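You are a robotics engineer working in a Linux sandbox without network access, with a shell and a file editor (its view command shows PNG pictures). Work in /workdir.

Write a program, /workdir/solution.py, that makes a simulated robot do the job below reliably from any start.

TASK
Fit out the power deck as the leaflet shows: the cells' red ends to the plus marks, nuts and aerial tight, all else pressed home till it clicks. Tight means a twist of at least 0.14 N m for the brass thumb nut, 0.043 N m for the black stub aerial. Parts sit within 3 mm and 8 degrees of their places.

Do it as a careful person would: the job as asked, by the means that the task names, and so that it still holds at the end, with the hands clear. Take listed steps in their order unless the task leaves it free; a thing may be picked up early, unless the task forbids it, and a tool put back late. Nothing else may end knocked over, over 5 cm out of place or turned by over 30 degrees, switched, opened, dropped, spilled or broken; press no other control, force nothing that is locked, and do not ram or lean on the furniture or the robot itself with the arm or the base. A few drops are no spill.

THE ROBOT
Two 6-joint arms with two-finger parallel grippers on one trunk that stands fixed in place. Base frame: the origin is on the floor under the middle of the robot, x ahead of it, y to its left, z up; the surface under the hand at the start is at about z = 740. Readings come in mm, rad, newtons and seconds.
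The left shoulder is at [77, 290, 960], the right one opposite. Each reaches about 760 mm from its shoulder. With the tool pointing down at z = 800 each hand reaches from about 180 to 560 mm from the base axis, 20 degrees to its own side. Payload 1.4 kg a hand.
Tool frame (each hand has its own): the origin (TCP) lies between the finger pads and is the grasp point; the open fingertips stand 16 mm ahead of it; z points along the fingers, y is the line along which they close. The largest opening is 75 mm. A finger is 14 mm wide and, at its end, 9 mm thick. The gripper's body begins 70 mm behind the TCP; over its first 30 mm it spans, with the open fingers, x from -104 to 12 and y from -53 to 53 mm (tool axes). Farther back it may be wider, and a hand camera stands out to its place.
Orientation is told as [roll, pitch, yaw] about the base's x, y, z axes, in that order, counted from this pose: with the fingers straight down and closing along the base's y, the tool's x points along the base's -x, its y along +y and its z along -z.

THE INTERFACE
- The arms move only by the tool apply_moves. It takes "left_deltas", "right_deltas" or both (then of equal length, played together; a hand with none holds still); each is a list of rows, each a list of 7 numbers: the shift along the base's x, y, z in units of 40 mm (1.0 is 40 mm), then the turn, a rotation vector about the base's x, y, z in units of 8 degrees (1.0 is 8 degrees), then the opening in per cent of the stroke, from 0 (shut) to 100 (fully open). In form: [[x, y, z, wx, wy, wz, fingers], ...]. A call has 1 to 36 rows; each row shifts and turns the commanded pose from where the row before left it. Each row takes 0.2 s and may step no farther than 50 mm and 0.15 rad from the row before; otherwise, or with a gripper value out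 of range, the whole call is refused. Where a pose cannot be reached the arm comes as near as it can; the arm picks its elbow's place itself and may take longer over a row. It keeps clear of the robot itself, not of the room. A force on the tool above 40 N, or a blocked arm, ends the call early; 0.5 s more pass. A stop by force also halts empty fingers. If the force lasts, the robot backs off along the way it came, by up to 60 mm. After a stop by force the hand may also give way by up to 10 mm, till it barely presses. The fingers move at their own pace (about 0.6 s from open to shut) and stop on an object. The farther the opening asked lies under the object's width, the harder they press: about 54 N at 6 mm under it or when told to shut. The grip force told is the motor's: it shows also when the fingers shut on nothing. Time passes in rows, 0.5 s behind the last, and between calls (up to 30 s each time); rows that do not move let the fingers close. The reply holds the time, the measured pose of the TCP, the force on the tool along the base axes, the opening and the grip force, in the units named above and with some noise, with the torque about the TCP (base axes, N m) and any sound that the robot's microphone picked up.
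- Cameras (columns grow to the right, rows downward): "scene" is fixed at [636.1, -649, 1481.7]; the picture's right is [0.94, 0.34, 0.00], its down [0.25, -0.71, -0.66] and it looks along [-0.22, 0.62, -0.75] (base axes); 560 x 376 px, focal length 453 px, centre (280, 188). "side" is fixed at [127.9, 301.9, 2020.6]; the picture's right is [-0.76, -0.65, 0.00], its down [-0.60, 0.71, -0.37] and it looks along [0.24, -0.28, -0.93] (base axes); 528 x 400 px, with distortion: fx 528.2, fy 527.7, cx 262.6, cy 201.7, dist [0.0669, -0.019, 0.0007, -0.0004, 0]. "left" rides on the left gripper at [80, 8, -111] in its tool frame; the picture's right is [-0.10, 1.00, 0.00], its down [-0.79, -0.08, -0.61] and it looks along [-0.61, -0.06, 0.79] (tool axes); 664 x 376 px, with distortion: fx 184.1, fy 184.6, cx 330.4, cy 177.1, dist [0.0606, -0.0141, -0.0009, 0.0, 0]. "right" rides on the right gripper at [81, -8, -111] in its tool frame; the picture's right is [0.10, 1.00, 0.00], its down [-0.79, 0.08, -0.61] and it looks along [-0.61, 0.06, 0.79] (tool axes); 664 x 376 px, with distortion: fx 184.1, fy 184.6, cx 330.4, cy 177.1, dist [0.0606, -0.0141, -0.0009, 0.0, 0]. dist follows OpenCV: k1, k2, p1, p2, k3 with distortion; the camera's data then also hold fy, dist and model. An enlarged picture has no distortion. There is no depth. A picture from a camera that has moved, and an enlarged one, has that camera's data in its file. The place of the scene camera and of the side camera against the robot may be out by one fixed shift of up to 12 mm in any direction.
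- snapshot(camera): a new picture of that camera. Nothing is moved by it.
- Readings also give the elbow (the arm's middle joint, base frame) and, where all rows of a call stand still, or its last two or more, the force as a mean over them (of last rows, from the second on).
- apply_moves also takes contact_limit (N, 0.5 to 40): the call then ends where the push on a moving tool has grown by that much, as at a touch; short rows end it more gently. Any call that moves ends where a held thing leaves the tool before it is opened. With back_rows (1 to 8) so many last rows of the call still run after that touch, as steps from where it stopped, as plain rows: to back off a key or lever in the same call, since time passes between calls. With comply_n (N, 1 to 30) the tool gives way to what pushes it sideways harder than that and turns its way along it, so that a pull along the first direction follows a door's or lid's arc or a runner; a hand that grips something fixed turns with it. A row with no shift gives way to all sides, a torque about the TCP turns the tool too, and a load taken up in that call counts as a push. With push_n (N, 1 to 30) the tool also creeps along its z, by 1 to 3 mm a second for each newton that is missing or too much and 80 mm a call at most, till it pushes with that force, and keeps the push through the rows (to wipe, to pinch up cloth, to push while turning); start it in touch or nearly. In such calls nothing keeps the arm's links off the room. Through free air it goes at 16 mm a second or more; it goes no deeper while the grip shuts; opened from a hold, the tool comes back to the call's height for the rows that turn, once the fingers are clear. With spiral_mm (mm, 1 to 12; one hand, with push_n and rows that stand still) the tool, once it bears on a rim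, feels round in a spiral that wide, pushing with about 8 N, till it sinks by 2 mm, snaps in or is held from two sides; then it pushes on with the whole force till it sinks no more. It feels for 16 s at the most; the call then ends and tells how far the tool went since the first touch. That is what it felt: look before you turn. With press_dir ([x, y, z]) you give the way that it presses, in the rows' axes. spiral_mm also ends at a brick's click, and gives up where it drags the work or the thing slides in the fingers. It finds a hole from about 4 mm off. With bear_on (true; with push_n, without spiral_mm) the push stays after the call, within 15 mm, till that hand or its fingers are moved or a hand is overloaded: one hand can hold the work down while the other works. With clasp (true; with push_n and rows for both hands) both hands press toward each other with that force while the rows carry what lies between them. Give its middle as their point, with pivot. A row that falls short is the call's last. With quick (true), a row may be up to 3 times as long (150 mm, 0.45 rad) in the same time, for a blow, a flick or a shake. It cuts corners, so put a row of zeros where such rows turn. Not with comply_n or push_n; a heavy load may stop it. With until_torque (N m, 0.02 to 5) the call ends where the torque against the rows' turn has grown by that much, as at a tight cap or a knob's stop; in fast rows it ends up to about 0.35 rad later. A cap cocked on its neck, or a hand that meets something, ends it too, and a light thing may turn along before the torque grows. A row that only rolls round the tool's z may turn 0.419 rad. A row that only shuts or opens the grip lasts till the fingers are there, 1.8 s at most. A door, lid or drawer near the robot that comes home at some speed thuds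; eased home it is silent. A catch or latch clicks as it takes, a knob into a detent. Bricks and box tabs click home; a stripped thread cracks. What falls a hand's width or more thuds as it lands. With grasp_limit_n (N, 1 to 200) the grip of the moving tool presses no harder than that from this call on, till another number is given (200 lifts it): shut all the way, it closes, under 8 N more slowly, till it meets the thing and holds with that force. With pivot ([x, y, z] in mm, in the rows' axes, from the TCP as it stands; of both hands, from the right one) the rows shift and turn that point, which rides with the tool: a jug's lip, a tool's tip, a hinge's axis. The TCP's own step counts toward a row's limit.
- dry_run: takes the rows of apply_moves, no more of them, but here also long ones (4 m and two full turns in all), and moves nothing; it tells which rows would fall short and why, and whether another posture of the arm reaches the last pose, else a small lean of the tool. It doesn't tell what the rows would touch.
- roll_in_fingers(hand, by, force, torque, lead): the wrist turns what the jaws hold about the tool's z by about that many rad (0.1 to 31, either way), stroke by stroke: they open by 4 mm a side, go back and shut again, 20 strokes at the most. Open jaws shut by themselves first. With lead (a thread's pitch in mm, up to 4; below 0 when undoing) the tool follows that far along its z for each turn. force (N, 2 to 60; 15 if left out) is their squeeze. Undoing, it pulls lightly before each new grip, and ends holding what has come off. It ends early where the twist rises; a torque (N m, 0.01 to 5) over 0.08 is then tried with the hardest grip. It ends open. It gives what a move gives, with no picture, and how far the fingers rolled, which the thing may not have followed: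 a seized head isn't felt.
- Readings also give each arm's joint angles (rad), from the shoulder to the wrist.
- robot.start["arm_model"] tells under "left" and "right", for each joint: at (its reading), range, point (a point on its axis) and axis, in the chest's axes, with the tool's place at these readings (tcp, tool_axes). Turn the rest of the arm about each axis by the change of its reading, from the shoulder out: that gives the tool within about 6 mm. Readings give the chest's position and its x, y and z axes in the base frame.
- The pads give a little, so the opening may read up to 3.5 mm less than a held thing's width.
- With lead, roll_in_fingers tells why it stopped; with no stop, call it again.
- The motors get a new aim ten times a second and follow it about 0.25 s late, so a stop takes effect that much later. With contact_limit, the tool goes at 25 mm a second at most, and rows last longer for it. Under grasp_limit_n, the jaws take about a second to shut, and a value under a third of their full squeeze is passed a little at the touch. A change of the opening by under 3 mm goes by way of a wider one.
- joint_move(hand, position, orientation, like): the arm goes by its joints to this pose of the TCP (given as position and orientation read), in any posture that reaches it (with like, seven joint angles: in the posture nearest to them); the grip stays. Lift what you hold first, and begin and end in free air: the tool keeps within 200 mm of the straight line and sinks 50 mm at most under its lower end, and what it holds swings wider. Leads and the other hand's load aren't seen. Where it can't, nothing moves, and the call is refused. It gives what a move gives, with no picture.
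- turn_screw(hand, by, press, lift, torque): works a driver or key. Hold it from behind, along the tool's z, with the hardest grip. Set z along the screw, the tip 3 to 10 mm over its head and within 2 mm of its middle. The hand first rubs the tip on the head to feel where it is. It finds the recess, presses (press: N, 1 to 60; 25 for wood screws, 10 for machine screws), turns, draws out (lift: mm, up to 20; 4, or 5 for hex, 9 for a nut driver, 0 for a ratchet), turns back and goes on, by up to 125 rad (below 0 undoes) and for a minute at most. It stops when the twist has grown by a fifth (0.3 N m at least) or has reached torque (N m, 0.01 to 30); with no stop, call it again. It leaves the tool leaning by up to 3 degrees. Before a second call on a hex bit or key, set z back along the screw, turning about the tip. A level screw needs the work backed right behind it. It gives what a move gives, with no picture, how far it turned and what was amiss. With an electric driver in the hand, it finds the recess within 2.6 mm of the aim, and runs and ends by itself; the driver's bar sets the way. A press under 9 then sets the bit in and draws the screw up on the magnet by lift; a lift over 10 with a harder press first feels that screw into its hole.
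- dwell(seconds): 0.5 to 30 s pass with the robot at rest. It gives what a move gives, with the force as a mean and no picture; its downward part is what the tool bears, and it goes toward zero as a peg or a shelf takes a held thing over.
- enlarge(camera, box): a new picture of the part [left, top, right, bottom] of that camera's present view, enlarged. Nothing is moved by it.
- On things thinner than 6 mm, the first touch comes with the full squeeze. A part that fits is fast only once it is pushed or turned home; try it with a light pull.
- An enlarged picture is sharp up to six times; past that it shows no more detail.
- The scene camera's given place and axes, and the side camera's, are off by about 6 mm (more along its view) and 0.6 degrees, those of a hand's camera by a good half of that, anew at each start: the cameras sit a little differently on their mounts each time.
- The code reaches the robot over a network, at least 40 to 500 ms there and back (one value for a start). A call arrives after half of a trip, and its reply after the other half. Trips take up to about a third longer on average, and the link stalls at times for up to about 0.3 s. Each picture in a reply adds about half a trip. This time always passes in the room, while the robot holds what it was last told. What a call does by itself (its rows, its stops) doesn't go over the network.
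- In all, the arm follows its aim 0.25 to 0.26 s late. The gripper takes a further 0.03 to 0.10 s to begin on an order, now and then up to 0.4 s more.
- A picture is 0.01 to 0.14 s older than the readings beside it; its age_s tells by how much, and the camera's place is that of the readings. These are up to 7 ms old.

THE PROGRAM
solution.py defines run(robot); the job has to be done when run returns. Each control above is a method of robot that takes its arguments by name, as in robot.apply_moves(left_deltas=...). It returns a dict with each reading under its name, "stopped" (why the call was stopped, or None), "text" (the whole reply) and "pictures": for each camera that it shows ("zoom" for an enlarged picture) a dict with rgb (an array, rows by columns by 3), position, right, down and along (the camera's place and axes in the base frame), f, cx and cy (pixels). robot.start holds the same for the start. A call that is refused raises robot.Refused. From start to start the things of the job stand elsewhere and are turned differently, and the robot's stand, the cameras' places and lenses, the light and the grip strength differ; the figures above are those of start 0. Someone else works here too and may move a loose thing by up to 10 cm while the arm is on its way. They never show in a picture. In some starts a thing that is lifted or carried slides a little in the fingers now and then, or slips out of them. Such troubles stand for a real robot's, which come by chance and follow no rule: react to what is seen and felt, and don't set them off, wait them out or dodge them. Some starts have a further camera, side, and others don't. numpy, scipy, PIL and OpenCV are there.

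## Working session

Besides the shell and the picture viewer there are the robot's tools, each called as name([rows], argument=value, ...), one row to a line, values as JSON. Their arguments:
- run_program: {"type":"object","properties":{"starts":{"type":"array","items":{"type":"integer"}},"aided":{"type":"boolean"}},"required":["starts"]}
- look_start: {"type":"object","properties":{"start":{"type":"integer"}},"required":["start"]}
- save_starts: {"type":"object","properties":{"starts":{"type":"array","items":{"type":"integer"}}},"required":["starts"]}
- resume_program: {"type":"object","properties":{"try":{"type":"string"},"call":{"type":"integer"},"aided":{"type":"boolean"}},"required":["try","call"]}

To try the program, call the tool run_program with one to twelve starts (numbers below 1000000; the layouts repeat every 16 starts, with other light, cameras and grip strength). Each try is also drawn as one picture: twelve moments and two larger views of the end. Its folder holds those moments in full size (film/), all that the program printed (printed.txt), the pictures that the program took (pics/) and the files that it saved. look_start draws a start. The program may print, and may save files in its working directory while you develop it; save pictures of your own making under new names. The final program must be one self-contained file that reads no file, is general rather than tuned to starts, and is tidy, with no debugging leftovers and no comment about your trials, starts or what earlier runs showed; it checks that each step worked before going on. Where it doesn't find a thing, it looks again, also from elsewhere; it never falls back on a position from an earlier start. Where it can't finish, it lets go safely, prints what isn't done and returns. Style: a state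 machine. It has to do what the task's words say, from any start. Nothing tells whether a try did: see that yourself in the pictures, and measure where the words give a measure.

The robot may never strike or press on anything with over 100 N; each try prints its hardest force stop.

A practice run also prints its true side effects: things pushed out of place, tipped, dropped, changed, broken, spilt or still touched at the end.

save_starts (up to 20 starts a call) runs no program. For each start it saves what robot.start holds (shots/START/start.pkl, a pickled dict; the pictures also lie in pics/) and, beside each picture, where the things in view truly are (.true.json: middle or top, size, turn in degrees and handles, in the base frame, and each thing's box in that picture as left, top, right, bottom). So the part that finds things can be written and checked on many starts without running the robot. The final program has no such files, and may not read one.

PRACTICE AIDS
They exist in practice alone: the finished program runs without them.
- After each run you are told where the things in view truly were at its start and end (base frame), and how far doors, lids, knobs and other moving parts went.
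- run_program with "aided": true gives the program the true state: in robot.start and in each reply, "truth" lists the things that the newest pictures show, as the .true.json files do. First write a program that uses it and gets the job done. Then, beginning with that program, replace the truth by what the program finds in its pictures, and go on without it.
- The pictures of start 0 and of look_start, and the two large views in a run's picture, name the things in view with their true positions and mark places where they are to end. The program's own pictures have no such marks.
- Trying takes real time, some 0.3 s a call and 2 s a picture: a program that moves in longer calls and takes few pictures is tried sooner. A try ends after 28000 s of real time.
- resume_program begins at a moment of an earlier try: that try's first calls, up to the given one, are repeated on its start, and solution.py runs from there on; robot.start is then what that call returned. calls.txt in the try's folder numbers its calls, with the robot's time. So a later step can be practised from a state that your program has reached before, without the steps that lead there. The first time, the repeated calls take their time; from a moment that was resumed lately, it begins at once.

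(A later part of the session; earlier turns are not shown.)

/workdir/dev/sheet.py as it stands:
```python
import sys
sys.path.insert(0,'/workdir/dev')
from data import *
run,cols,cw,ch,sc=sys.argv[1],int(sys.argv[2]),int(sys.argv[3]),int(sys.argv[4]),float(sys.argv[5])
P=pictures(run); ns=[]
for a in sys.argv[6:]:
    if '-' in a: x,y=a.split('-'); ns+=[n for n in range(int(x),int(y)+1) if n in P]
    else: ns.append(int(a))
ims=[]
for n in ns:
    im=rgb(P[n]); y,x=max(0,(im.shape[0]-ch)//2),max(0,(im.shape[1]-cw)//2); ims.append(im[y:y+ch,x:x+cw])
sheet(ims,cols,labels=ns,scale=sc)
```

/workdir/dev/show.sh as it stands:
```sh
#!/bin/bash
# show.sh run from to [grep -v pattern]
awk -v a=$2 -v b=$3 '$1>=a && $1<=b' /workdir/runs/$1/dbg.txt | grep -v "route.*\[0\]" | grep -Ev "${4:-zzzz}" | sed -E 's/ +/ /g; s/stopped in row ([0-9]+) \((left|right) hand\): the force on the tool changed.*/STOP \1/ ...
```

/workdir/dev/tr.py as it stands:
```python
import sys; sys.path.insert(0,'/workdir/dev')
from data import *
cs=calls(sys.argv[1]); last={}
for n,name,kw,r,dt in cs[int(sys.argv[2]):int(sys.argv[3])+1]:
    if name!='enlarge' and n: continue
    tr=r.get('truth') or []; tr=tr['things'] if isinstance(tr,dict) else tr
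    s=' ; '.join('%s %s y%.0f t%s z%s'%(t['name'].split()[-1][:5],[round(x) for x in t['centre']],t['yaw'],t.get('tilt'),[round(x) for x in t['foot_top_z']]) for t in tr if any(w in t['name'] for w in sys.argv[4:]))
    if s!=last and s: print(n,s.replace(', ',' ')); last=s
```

View /workdir/pics/m.png

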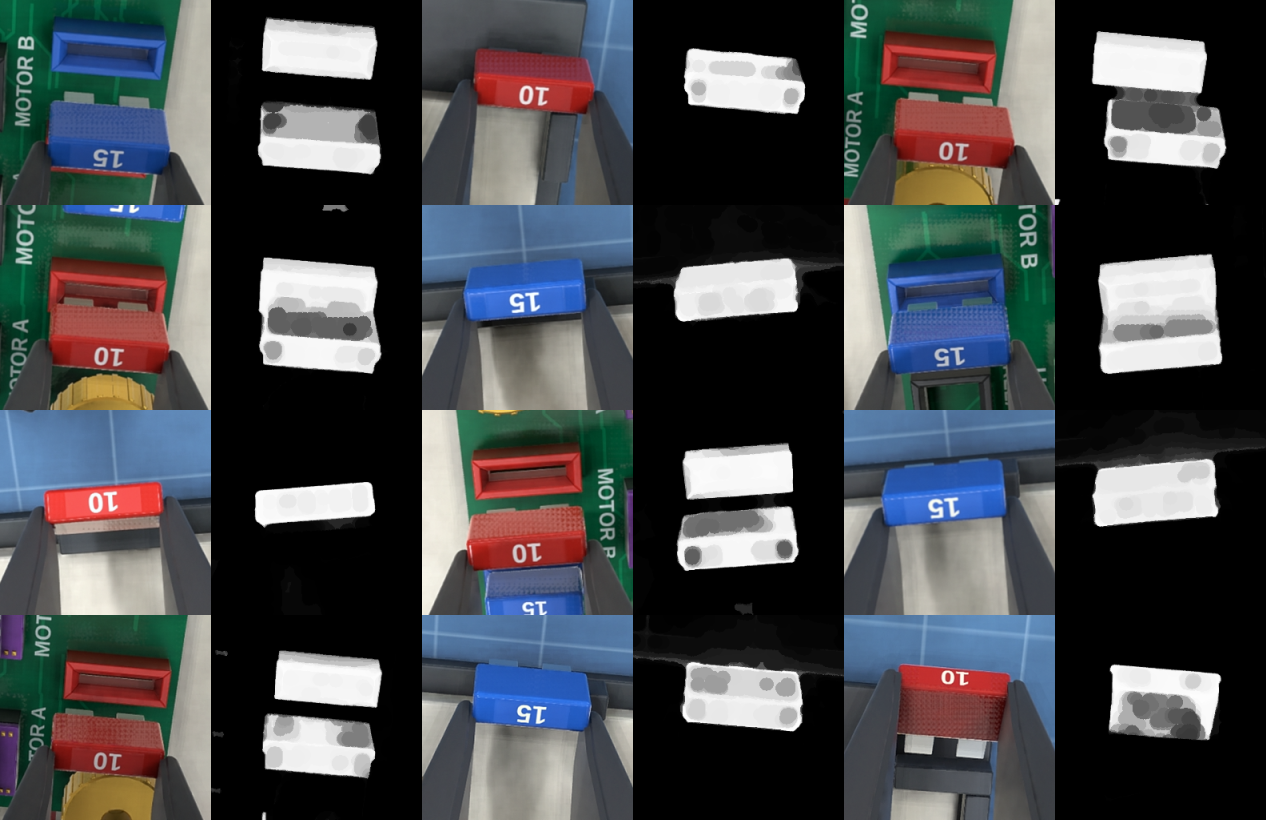

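```bash
cd /workdir; export OPENBLAS_NUM_THREADS=1; for s in 112 113 114 115 116 117 118 119 121 123 124 125; do python3 dev/sum.py 021_start$s | grep -E "fuse" | sed -E 's/ [0-9]+:/ /g; s/^ *[0-9]+ //; s/\([0-9.]+\)//; s/=[0-9.]+\/[-0-9.]+\///; s/ o$//; s/fuse//' | tr '\n' '|' | cut -c1-330; echo; done; grep -h "pivot wall\|now slant" runs/021_*/dbg.txt | sed -E 's/.*lean ([0-9.]+) slant ([-0-9.]+).*/\nlean \1 slant \2/; s/.*now slant ([-0-9.]+).*/ -> \1/' | tr -d '\n' | sed 's/lean/\nlean/g' | sort -k2,2n -k4,4n | awk '{printf "%d/%d>%d ", $2,$4,$6}'
```

```text
 L135> T:a pose is out o | R68 o | L135> T:a pose is out o | R82> o | R98> o | R41 P r10 P r1 @ snap T o | R90> o | R41 P r9 P r2 @ snap T o |

 R98> o | L41 P r12 P r3 @ snap T o | L41 P r8 @ snap T o |

 R90> o | L41 P r9 @ snap T o | R52 P r5 snap @ T o |

 R41 P r5 @ snap T o | R75 P r22 P r11 @ snap T o |

 R56 P r14 r10 r13 @ snap T o | R90> o | L41 P r9 @ snap T o |

 L90> o | L41 P r8 @ snap T o | R90> o | R41 P r8 @ snap T o |

 R105> o | R105> o | R105> o | R105> o | R105> o | R105> o | L142> o*16 | L142> o*35 GIVEUP(many tries) o | R112> o | R41 P r12 P r4 @ snap T o |

 R128> o | L41 P r8 @ snap T o | R90> o | L41 LEFT T:a part slippe o*2 | R82> o | R41 P r8 snap @ T o |

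 L90> o | R41 P r10 @ snap T o | R41 P r9 @ snap T o |

 L41 P r12 P r1 @ snap T o | R41 P r12 P LEFT T:a part slippe o*2 | R52 right hand o T:right hand ou o | R90> o | L41 P r11 P r2 @ snap T o |

 L90> o | L41 P r9 @ snap T o noplan o noplan o noplan o GIVEUP(many tries) o |

 L82> o | L41 P r16 P r3 @ snap T o | L68 P r64 P r64 P r64 P r51 P r12 r11 r9 r6 r2 r3 r4 r13 P r13 P r13 P r13 P GIVEUP(many tries) o |

0/0>0 15/8>2 15/8>-1 15/11>3 15/11>0 15/11>4 15/12>0 15/12>12 15/12>12 15/12>12 15/12>12 15/13>1 15/14>3 15/23>10 35/39>7 35/39>11 35/40>12 35/40>8 35/40>11 35/40>9 35/40>15 35/40>11 35/40>8 35/40>4 35/40>7 35/40>9 35/40>9 35/41>7 35/41>7 35/41>12 35/41>8 35/41>9 35/41>9 45/49>5 45/51>12 45/55>14 55/66>64 55/66>51 55/66>63 55/66>63 55/73>21 
```

```bash
cd /workdir; export OPENBLAS_NUM_THREADS=1; for s in 113 119 124 123; do python3 dev/sum.py 021_start$s | grep -E -A1 "o\*[0-9]{2}|o\*[5-9]" | cut -c1-220; done; grep -E "observe" runs/021_start119/dbg.txt | awk '$1>690 && $1<850' | sed -E 's/ +/ /g' | cut -c1-120 | awk 'NR<12||NR>48'
```

```text
--- 021_start113 o*15 
 82 boar L0(0.5) 94:LEFT T:a part slippe o*2 
--
 478 driv R0(0.0) T:a pose is out 498:r3 502:r5 519:snap @ 527:=0.84/0.8/T o*21 
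 576 driv L0(0.1) 598:snap @ 606:=0.84/0.4/T o 
--- 021_start119 o*19 
 89 boar L0(0.5) @ 115:=0.69/0.1/F o 
--
 541 driv L0(0.0) 561:snap @ 567:=0.86/1.3/T o*5 
 577 driv L0(0.1) 603:snap @ 612:=0.79/0.3/T o*54 
 735 fuse R128(13.0)> o 
--- 021_start124 o*9 
 68 boar L0(0.5) @ 93:=0.68/0.3/F o 
--
 300 cell L15(1.7) @ 330:snap 334:=0.81/-0.1/T o*23 
 385 cell L34(3.3)> 397:left hand ou T:left hand out 400:r35> o 
--
 936 rece L8(0.9) o*45 1036:GIVEUP(many tries)
--- 021_start123 o*13 
 73 boar L0(0.5) @ 103:=0.62/0.3/F o 
692 observe left [-155. 45. -9.] [('receiver', 0.78)]
695 observe right [ 445. -150. -9.] []
698 observe left [-135. -60. -9.] [('receiver', 0.77)]
700 observe left [-125. -135. -9.] []
702 observe left [ 20. -175. -9.] [('arming link', 0.9)]
704 observe left [-100. 5. -9.] [('receiver', 0.87)]
706 observe left [ -55. -175. -9.] [('arming link', 0.74)]
708 observe left [-350. 185. -9.] []
711 observe right [490. 60. -9.] [('relay', 0.38), ('relay', 0.31)]
714 observe left [ 0. -180. -9.] [('arming link', 0.92)]
716 observe left [-375. -60. -9.] []
```

```bash
cd /workdir; export OPENBLAS_NUM_THREADS=1; f(){ grep -E "observe|plan " runs/021_start$1/dbg.txt | awk -v a=$2 -v b=$3 '$1>=a && $1<=b' | grep -E "$4|plan " | sed -E 's/ +/ /g' | cut -c1-140; }; f 119 0 740 "blue fuse"; python3 dev/tr.py 021_start119 0 740 'blue f'; echo; f 113 527 576 driver;  python3 dev/tr.py 021_start113 0 580 driver | tail -3; echo; f 124 334 385 cell; python3 dev/tr.py 021_start124 0 390 'round cell' | tail -4; echo; f 124 930 1040 receiver; python3 dev/tr.py 021_start124 780 1040 receiver aerial
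```

```text
54 observe right [156.03 171.46 22.26] [('charger', 0.97), ('cell', 0.96), ('aerial', 0.91), ('relay', 0.9), ('aerial', 0.31), ('blue fuse',
89 plan board left tilt 0.0 cost 0.49 seat [46. 19. 8.] width 47.3 [20.5 1. 18.7] 0.3
118 plan thumb nut left tilt 0.0 cost 0.37 seat [98. 0. 9.7] width 22.2 [ 0. -0. 28.] 0.3
231 plan thumb nut left tilt 22.5 cost 3.99 seat None width 22.2 [ 9.67 -0. 26.97] 0.3
255 plan thumb nut right tilt 0.0 cost 0.38 seat [-6. 0. 9.7] width 22.2 [ 0. -0. 28.] 0.3
343 plan cell left tilt 0.0 cost 0.06 seat [-66. -17. 4.3] width 18.0 [-0. 0. 22.] 0.3
376 plan cell left tilt 0.0 cost 3.11 seat None width 18.0 [ 0. -0. 22.] 0.3
397 plan cell left tilt 7.5 cost 0.1 seat [-66. 17. 4.3] width 18.0 [ 1.17 0. 21.42] 0.3
433 observe right [191.99 86.43 -3.24] [('red fuse', 1.0), ('clamp', 0.94), ('blue fuse', 0.37)]
433 plan clamp right tilt 15.0 cost 1.32 seat [-88. 0. 23.3] width 16.0 [ 2.87 -0. 21.12] 0.3
462 plan charger left tilt 22.5 cost 4.32 seat None width 29.8 [ 7.67 -1.9 26.27] 0.3
485 plan charger left tilt 0.0 cost 0.5 seat [26. 14. 1.7] width 13.9 [ 7. 0. 25.9] 0.3
497 replan tilt 6.38 cost 3.5 None False
510 plan charger left tilt 0.0 cost 0.5 seat [26. 14. 1.7] width 13.9 [ 7. 0. 25.9] 0.3
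541 plan driver left tilt 0.0 cost 0.04 seat [-44. 14. 1.7] width 13.9 [ 0. 0. 27.1] 0.3
577 plan driver left tilt 0.0 cost 0.07 seat [-14. 14. 1.7] width 13.9 [-0. -0. 27.1] 0.3
659 observe right [335. 215. -9.] [('red fuse', 0.76), ('blue fuse', 0.43)]
735 plan blue fuse right tilt 127.5 cost 12.96 seat None width 18.9 [15.37 0. 7.16] 0.3
0 fuse [619 -281 743] y-4 t90 z[740 746]

535 observe right [ 50. -10. -9.] [('relay', 0.94), ('receiver', 0.91), ('driver', 0.34)]
574 observe left [150. -75. -9.] [('red fuse', 0.79), ('driver', 0.74)]
576 observe left [150.32 -75.15 1.83] [('red fuse', 0.79), ('driver', 0.73)]
576 plan driver left tilt 0.0 cost 0.07 seat [-44. 14. 1.7] width 13.9 [-0. -0. 27.1] 0.3
508 drive [413 7 783] y90 t2 z[772 793] ; drive [306 -110 750] y84 t0 z[740 760]
512 drive [411 8 782] y91 t4 z[771 792] ; drive [306 -110 750] y84 t0 z[740 760]
527 drive [413 8 769] y90 t0 z[759 779] ; drive [306 -110 750] y84 t0 z[740 760]

338 observe left [260. 155. -9.] [('relay', 0.98), ('arming link', 0.84), ('cell', 0.42)]
383 observe left [260. 155. -9.] [('relay', 0.95), ('arming link', 0.88), ('cell', 0.76)]
385 observe left [296.93 169.9 0.42] [('cell', 0.8), ('relay', 0.73)]
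385 plan cell left tilt 33.75 cost 3.31 seat None width 18.0 [ 6.5 -0. 20.48] 0.3
313 cell [679 172 749] y157 t0 z[740 758] ; cell [311 322 794] y-45 t0 z[785 803]
317 cell [679 172 749] y157 t0 z[740 758] ; cell [312 321 783] y-45 t0 z[774 792]
319 cell [679 172 749] y157 t0 z[740 758] ; cell [311 322 783] y-45 t1 z[774 793]
334 cell [679 172 749] y157 t0 z[740 758] ; cell [312 321 763] y-45 t1 z[753 772]

936 plan receiver left tilt 7.5 cost 0.88 seat [ 30. -33. 0.] width 35.7 [-1.11 0. 22.43] 0.3
992 observe left [-135. 40. -9.] [('receiver', 0.46)]
1011 observe right [ 315. -210. -9.] [('receiver', 0.37)]
784 recei [344 217 777] y-45 t0 z[766 788] ; aeria [577 378 771] y-140 t0 z[740 802]
786 recei [343 216 772] y-45 t0 z[761 783] ; aeria [577 378 771] y-140 t0 z[740 802]
795 recei [345 217 765] y-45 t2 z[754 776] ; aeria [577 378 771] y-140 t0 z[740 802]
859 recei [345 217 765] y-45 t2 z[754 776] ; aeria [338 223 818] y108 t0 z[786 849]
865 recei [345 217 765] y-45 t2 z[754 776] ; aeria [337 222 800] y108 t3 z[768 831]
869 recei [345 217 765] y-45 t2 z[754 776] ; aeria [350 210 810] y108 t2 z[778 841]
883 recei [344 217 766] y-46 t2 z[755 777] ; aeria [350 211 804] y-108 t2 z[773 835]
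912 recei [344 217 766] y-46 t2 z[755 777] ; aeria [349 211 802] y106 t2 z[770 833]
923 recei [345 217 767] y-45 t4 z[755 779] ; aeria [353 211 802] y108 t4 z[770 834]
936 recei [344 217 761] y-45 t0 z[750 771] ; aeria [351 211 796] y108 t0 z[765 827]
939 recei [344 217 761] y-46 t0 z[750 771] ; aeria [350 211 796] y106 t0 z[765 827]
942 recei [344 217 761] y-45 t0 z[750 771] ; aeria [351 211 796] y107 t0 z[765 827]
```

```bash
cd /workdir; export OPENBLAS_NUM_THREADS=1; W=200 dev/show.sh 021_start124 782 812 'sight|route' | cut -c1-140;  W=200 dev/show.sh 021_start124 880 936 'sight|route|push |tighten|stroke' | cut -c1-140; python3 dev/sheet.py 021_start124 3 440 376 1 786 795 923; for s in 112 113 114 115 116 117 118 119 121 123 125; do grep -h "result receiver" runs/021_start$s/dbg.txt | sed -E 's/ +/ /g' | cut -c1-90; done
```

```text
784 held 0.72 0.86 [ 0.17 -0.03 0.94 0.06 0.17 0.08] 34.5 False
784 align [ 1.32 0.03 5.42 -0.05 -0.02 0.16] [0. 0.]
786 held 0.73 0.87 [ 0.02 -0.13 -0.03 0.34 -0.04 0.2 ] 34.5 False
786 align [ 0.15 -0.54 0.49 0.23 0.32 0.07] [0. 0.]
789 said snap
790 at [0.77 1.35 3.85] [0.34 0.09 0.26] F [-1.8 -0.7 7.3] lag [-2.67 -0.13 -2.33]
791 pressed True 3.63 [-4.4 0.5 6.6]
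795 result receiver 0.76 [-0.27 0.98 3.42] [-0.88 -1.82 0.36] True
801 push 36.45 [-1.1 -0.2 13.3] [ 0.35 -0.6 -4.19] 0.1
802 push 36.89 [-1.8 -1.8 18.7] [ 0.72 -1.08 -5.78] 0.1
803 push 37.51 [-1.5 -2.7 24.5] [ 1.42 -1.26 -7.54] 0.1
804 push 36.68 [-2.3 -4. 27.4] [ 2.26 -2.06 -8.26] 0.1
805 push 34.59 [-2.5 -3.6 29.5] [ 5.32 -3.16 -7.7 ] 0.1
806 push 34.71 [-4.9 -4. 33.1] [ 5.83 -3.52 -9.19] 0.1
806 pushed True [-4.9 -4. 33.1]
809 result receiver 0.66 [-0.56 0.37 2.28] [-2.6 -0.58 0.64] True
809 == choose t 1682.5 cpu 464
811 observe left [283.09 90.14 8.04] [('arming link', 0.9)]
811 plan arming link left tilt 22.5 cost 1.33 seat [ 74. -33. 0.] width 12.0 [ 6.86 -0. 26.93] 0.3
883 result aerial 0.78 [-0.36 -0.07 4.64] [-0.93 -1.57 0.26] False
912 result aerial 0.81 [-0.06 -0.4 1.99] [-1.55 -1.78 -0.3 ] True
912 review receiver
920 pushed False [-3.7 2. 33.3]
923 result receiver 0.68 [ 0.16 -0.65 3.82] [ 0.41 3.19 -0.14] False
933 pushed False [-4.2 1.5 32.2]
936 result receiver 0.74 [ 0.4 -0.2 2.46] [ 0.26 -0.4 0.16] False
936 plan receiver left tilt 7.5 cost 0.88 seat [ 30. -33. 0.] width 35.7 [-1.11 0. 22.43] 0.3
884 result receiver 0.75 [0.1 0.06 0.26] [ 0.33 -1.72 0.35] True
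1022 result receiver 0.59 [ 0.73 -0.13 1.16] [-1.08 1.15 -1.56] True
916 result receiver 0.69 [-0.39 0.28 -0.24] [ 0.05 0.2 -0.29] True
1074 result receiver 0.63 [0.24 0.15 0.83] [-1.28 -0.27 -1.5 ] True
817 result receiver 0.66 [-0.16 -0.13 0.51] [ 0.21 -1.55 0.11] True
985 result receiver 0.62 [0.26 0.13 0.86] [-1.33 -0.42 -1.31] True
991 result receiver 0.76 [ 0.14 -0.18 1. ] [-0.05 1.49 0.43] True
1166 result receiver 0.6 [ 0.39 -0.07 0.18] [-3.07 0.41 -1.7 ] True
929 result receiver 0.62 [0.1 0.02 0.12] [-0.36 0.24 -0.33] True
742 result receiver 0.82 [-0.54 0.09 1.1 ] [-0.13 -0.13 -0.06] True
922 result receiver 0.59 [-0.03 0.01 -0.86] [-3.53 -0.37 -2.07] True
957 result receiver 0.84 [-0.43 0.2 1.2 ] [-0.24 -0.35 0.84] True
1100 result receiver 0.64 [0.53 0.04 0.42] [-1.08 0.32 -1.37] True
1025 result receiver 0.76 [-0.36 0.15 1.06] [-0.33 -0.01 -0.29] True
1168 result receiver 0.56 [0.4 0.06 1.35] [ 3.03 -0.2 -1.43] True
1153 result receiver 0.63 [ 0.06 0.18 -0.15] [0.05 0.13 0.22] True
1275 result receiver 0.53 [ 0.69 0.35 -0.96] [-3.64 0.02 -2.14] True
818 result receiver 0.82 [-0.35 0.01 0.47] [-0.19 -0.2 0.01] True
982 result receiver 0.56 [ 0.02 0.13 -0.69] [-1.45 -0.68 -2.17] True
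1036 result receiver 0.8 [-0.09 -0.02 0.15] [-0.27 -0.04 -0.24] True
1209 result receiver 0.61 [ 0.36 0.06 -0.24] [-3.66 -1. -1.98] True
```

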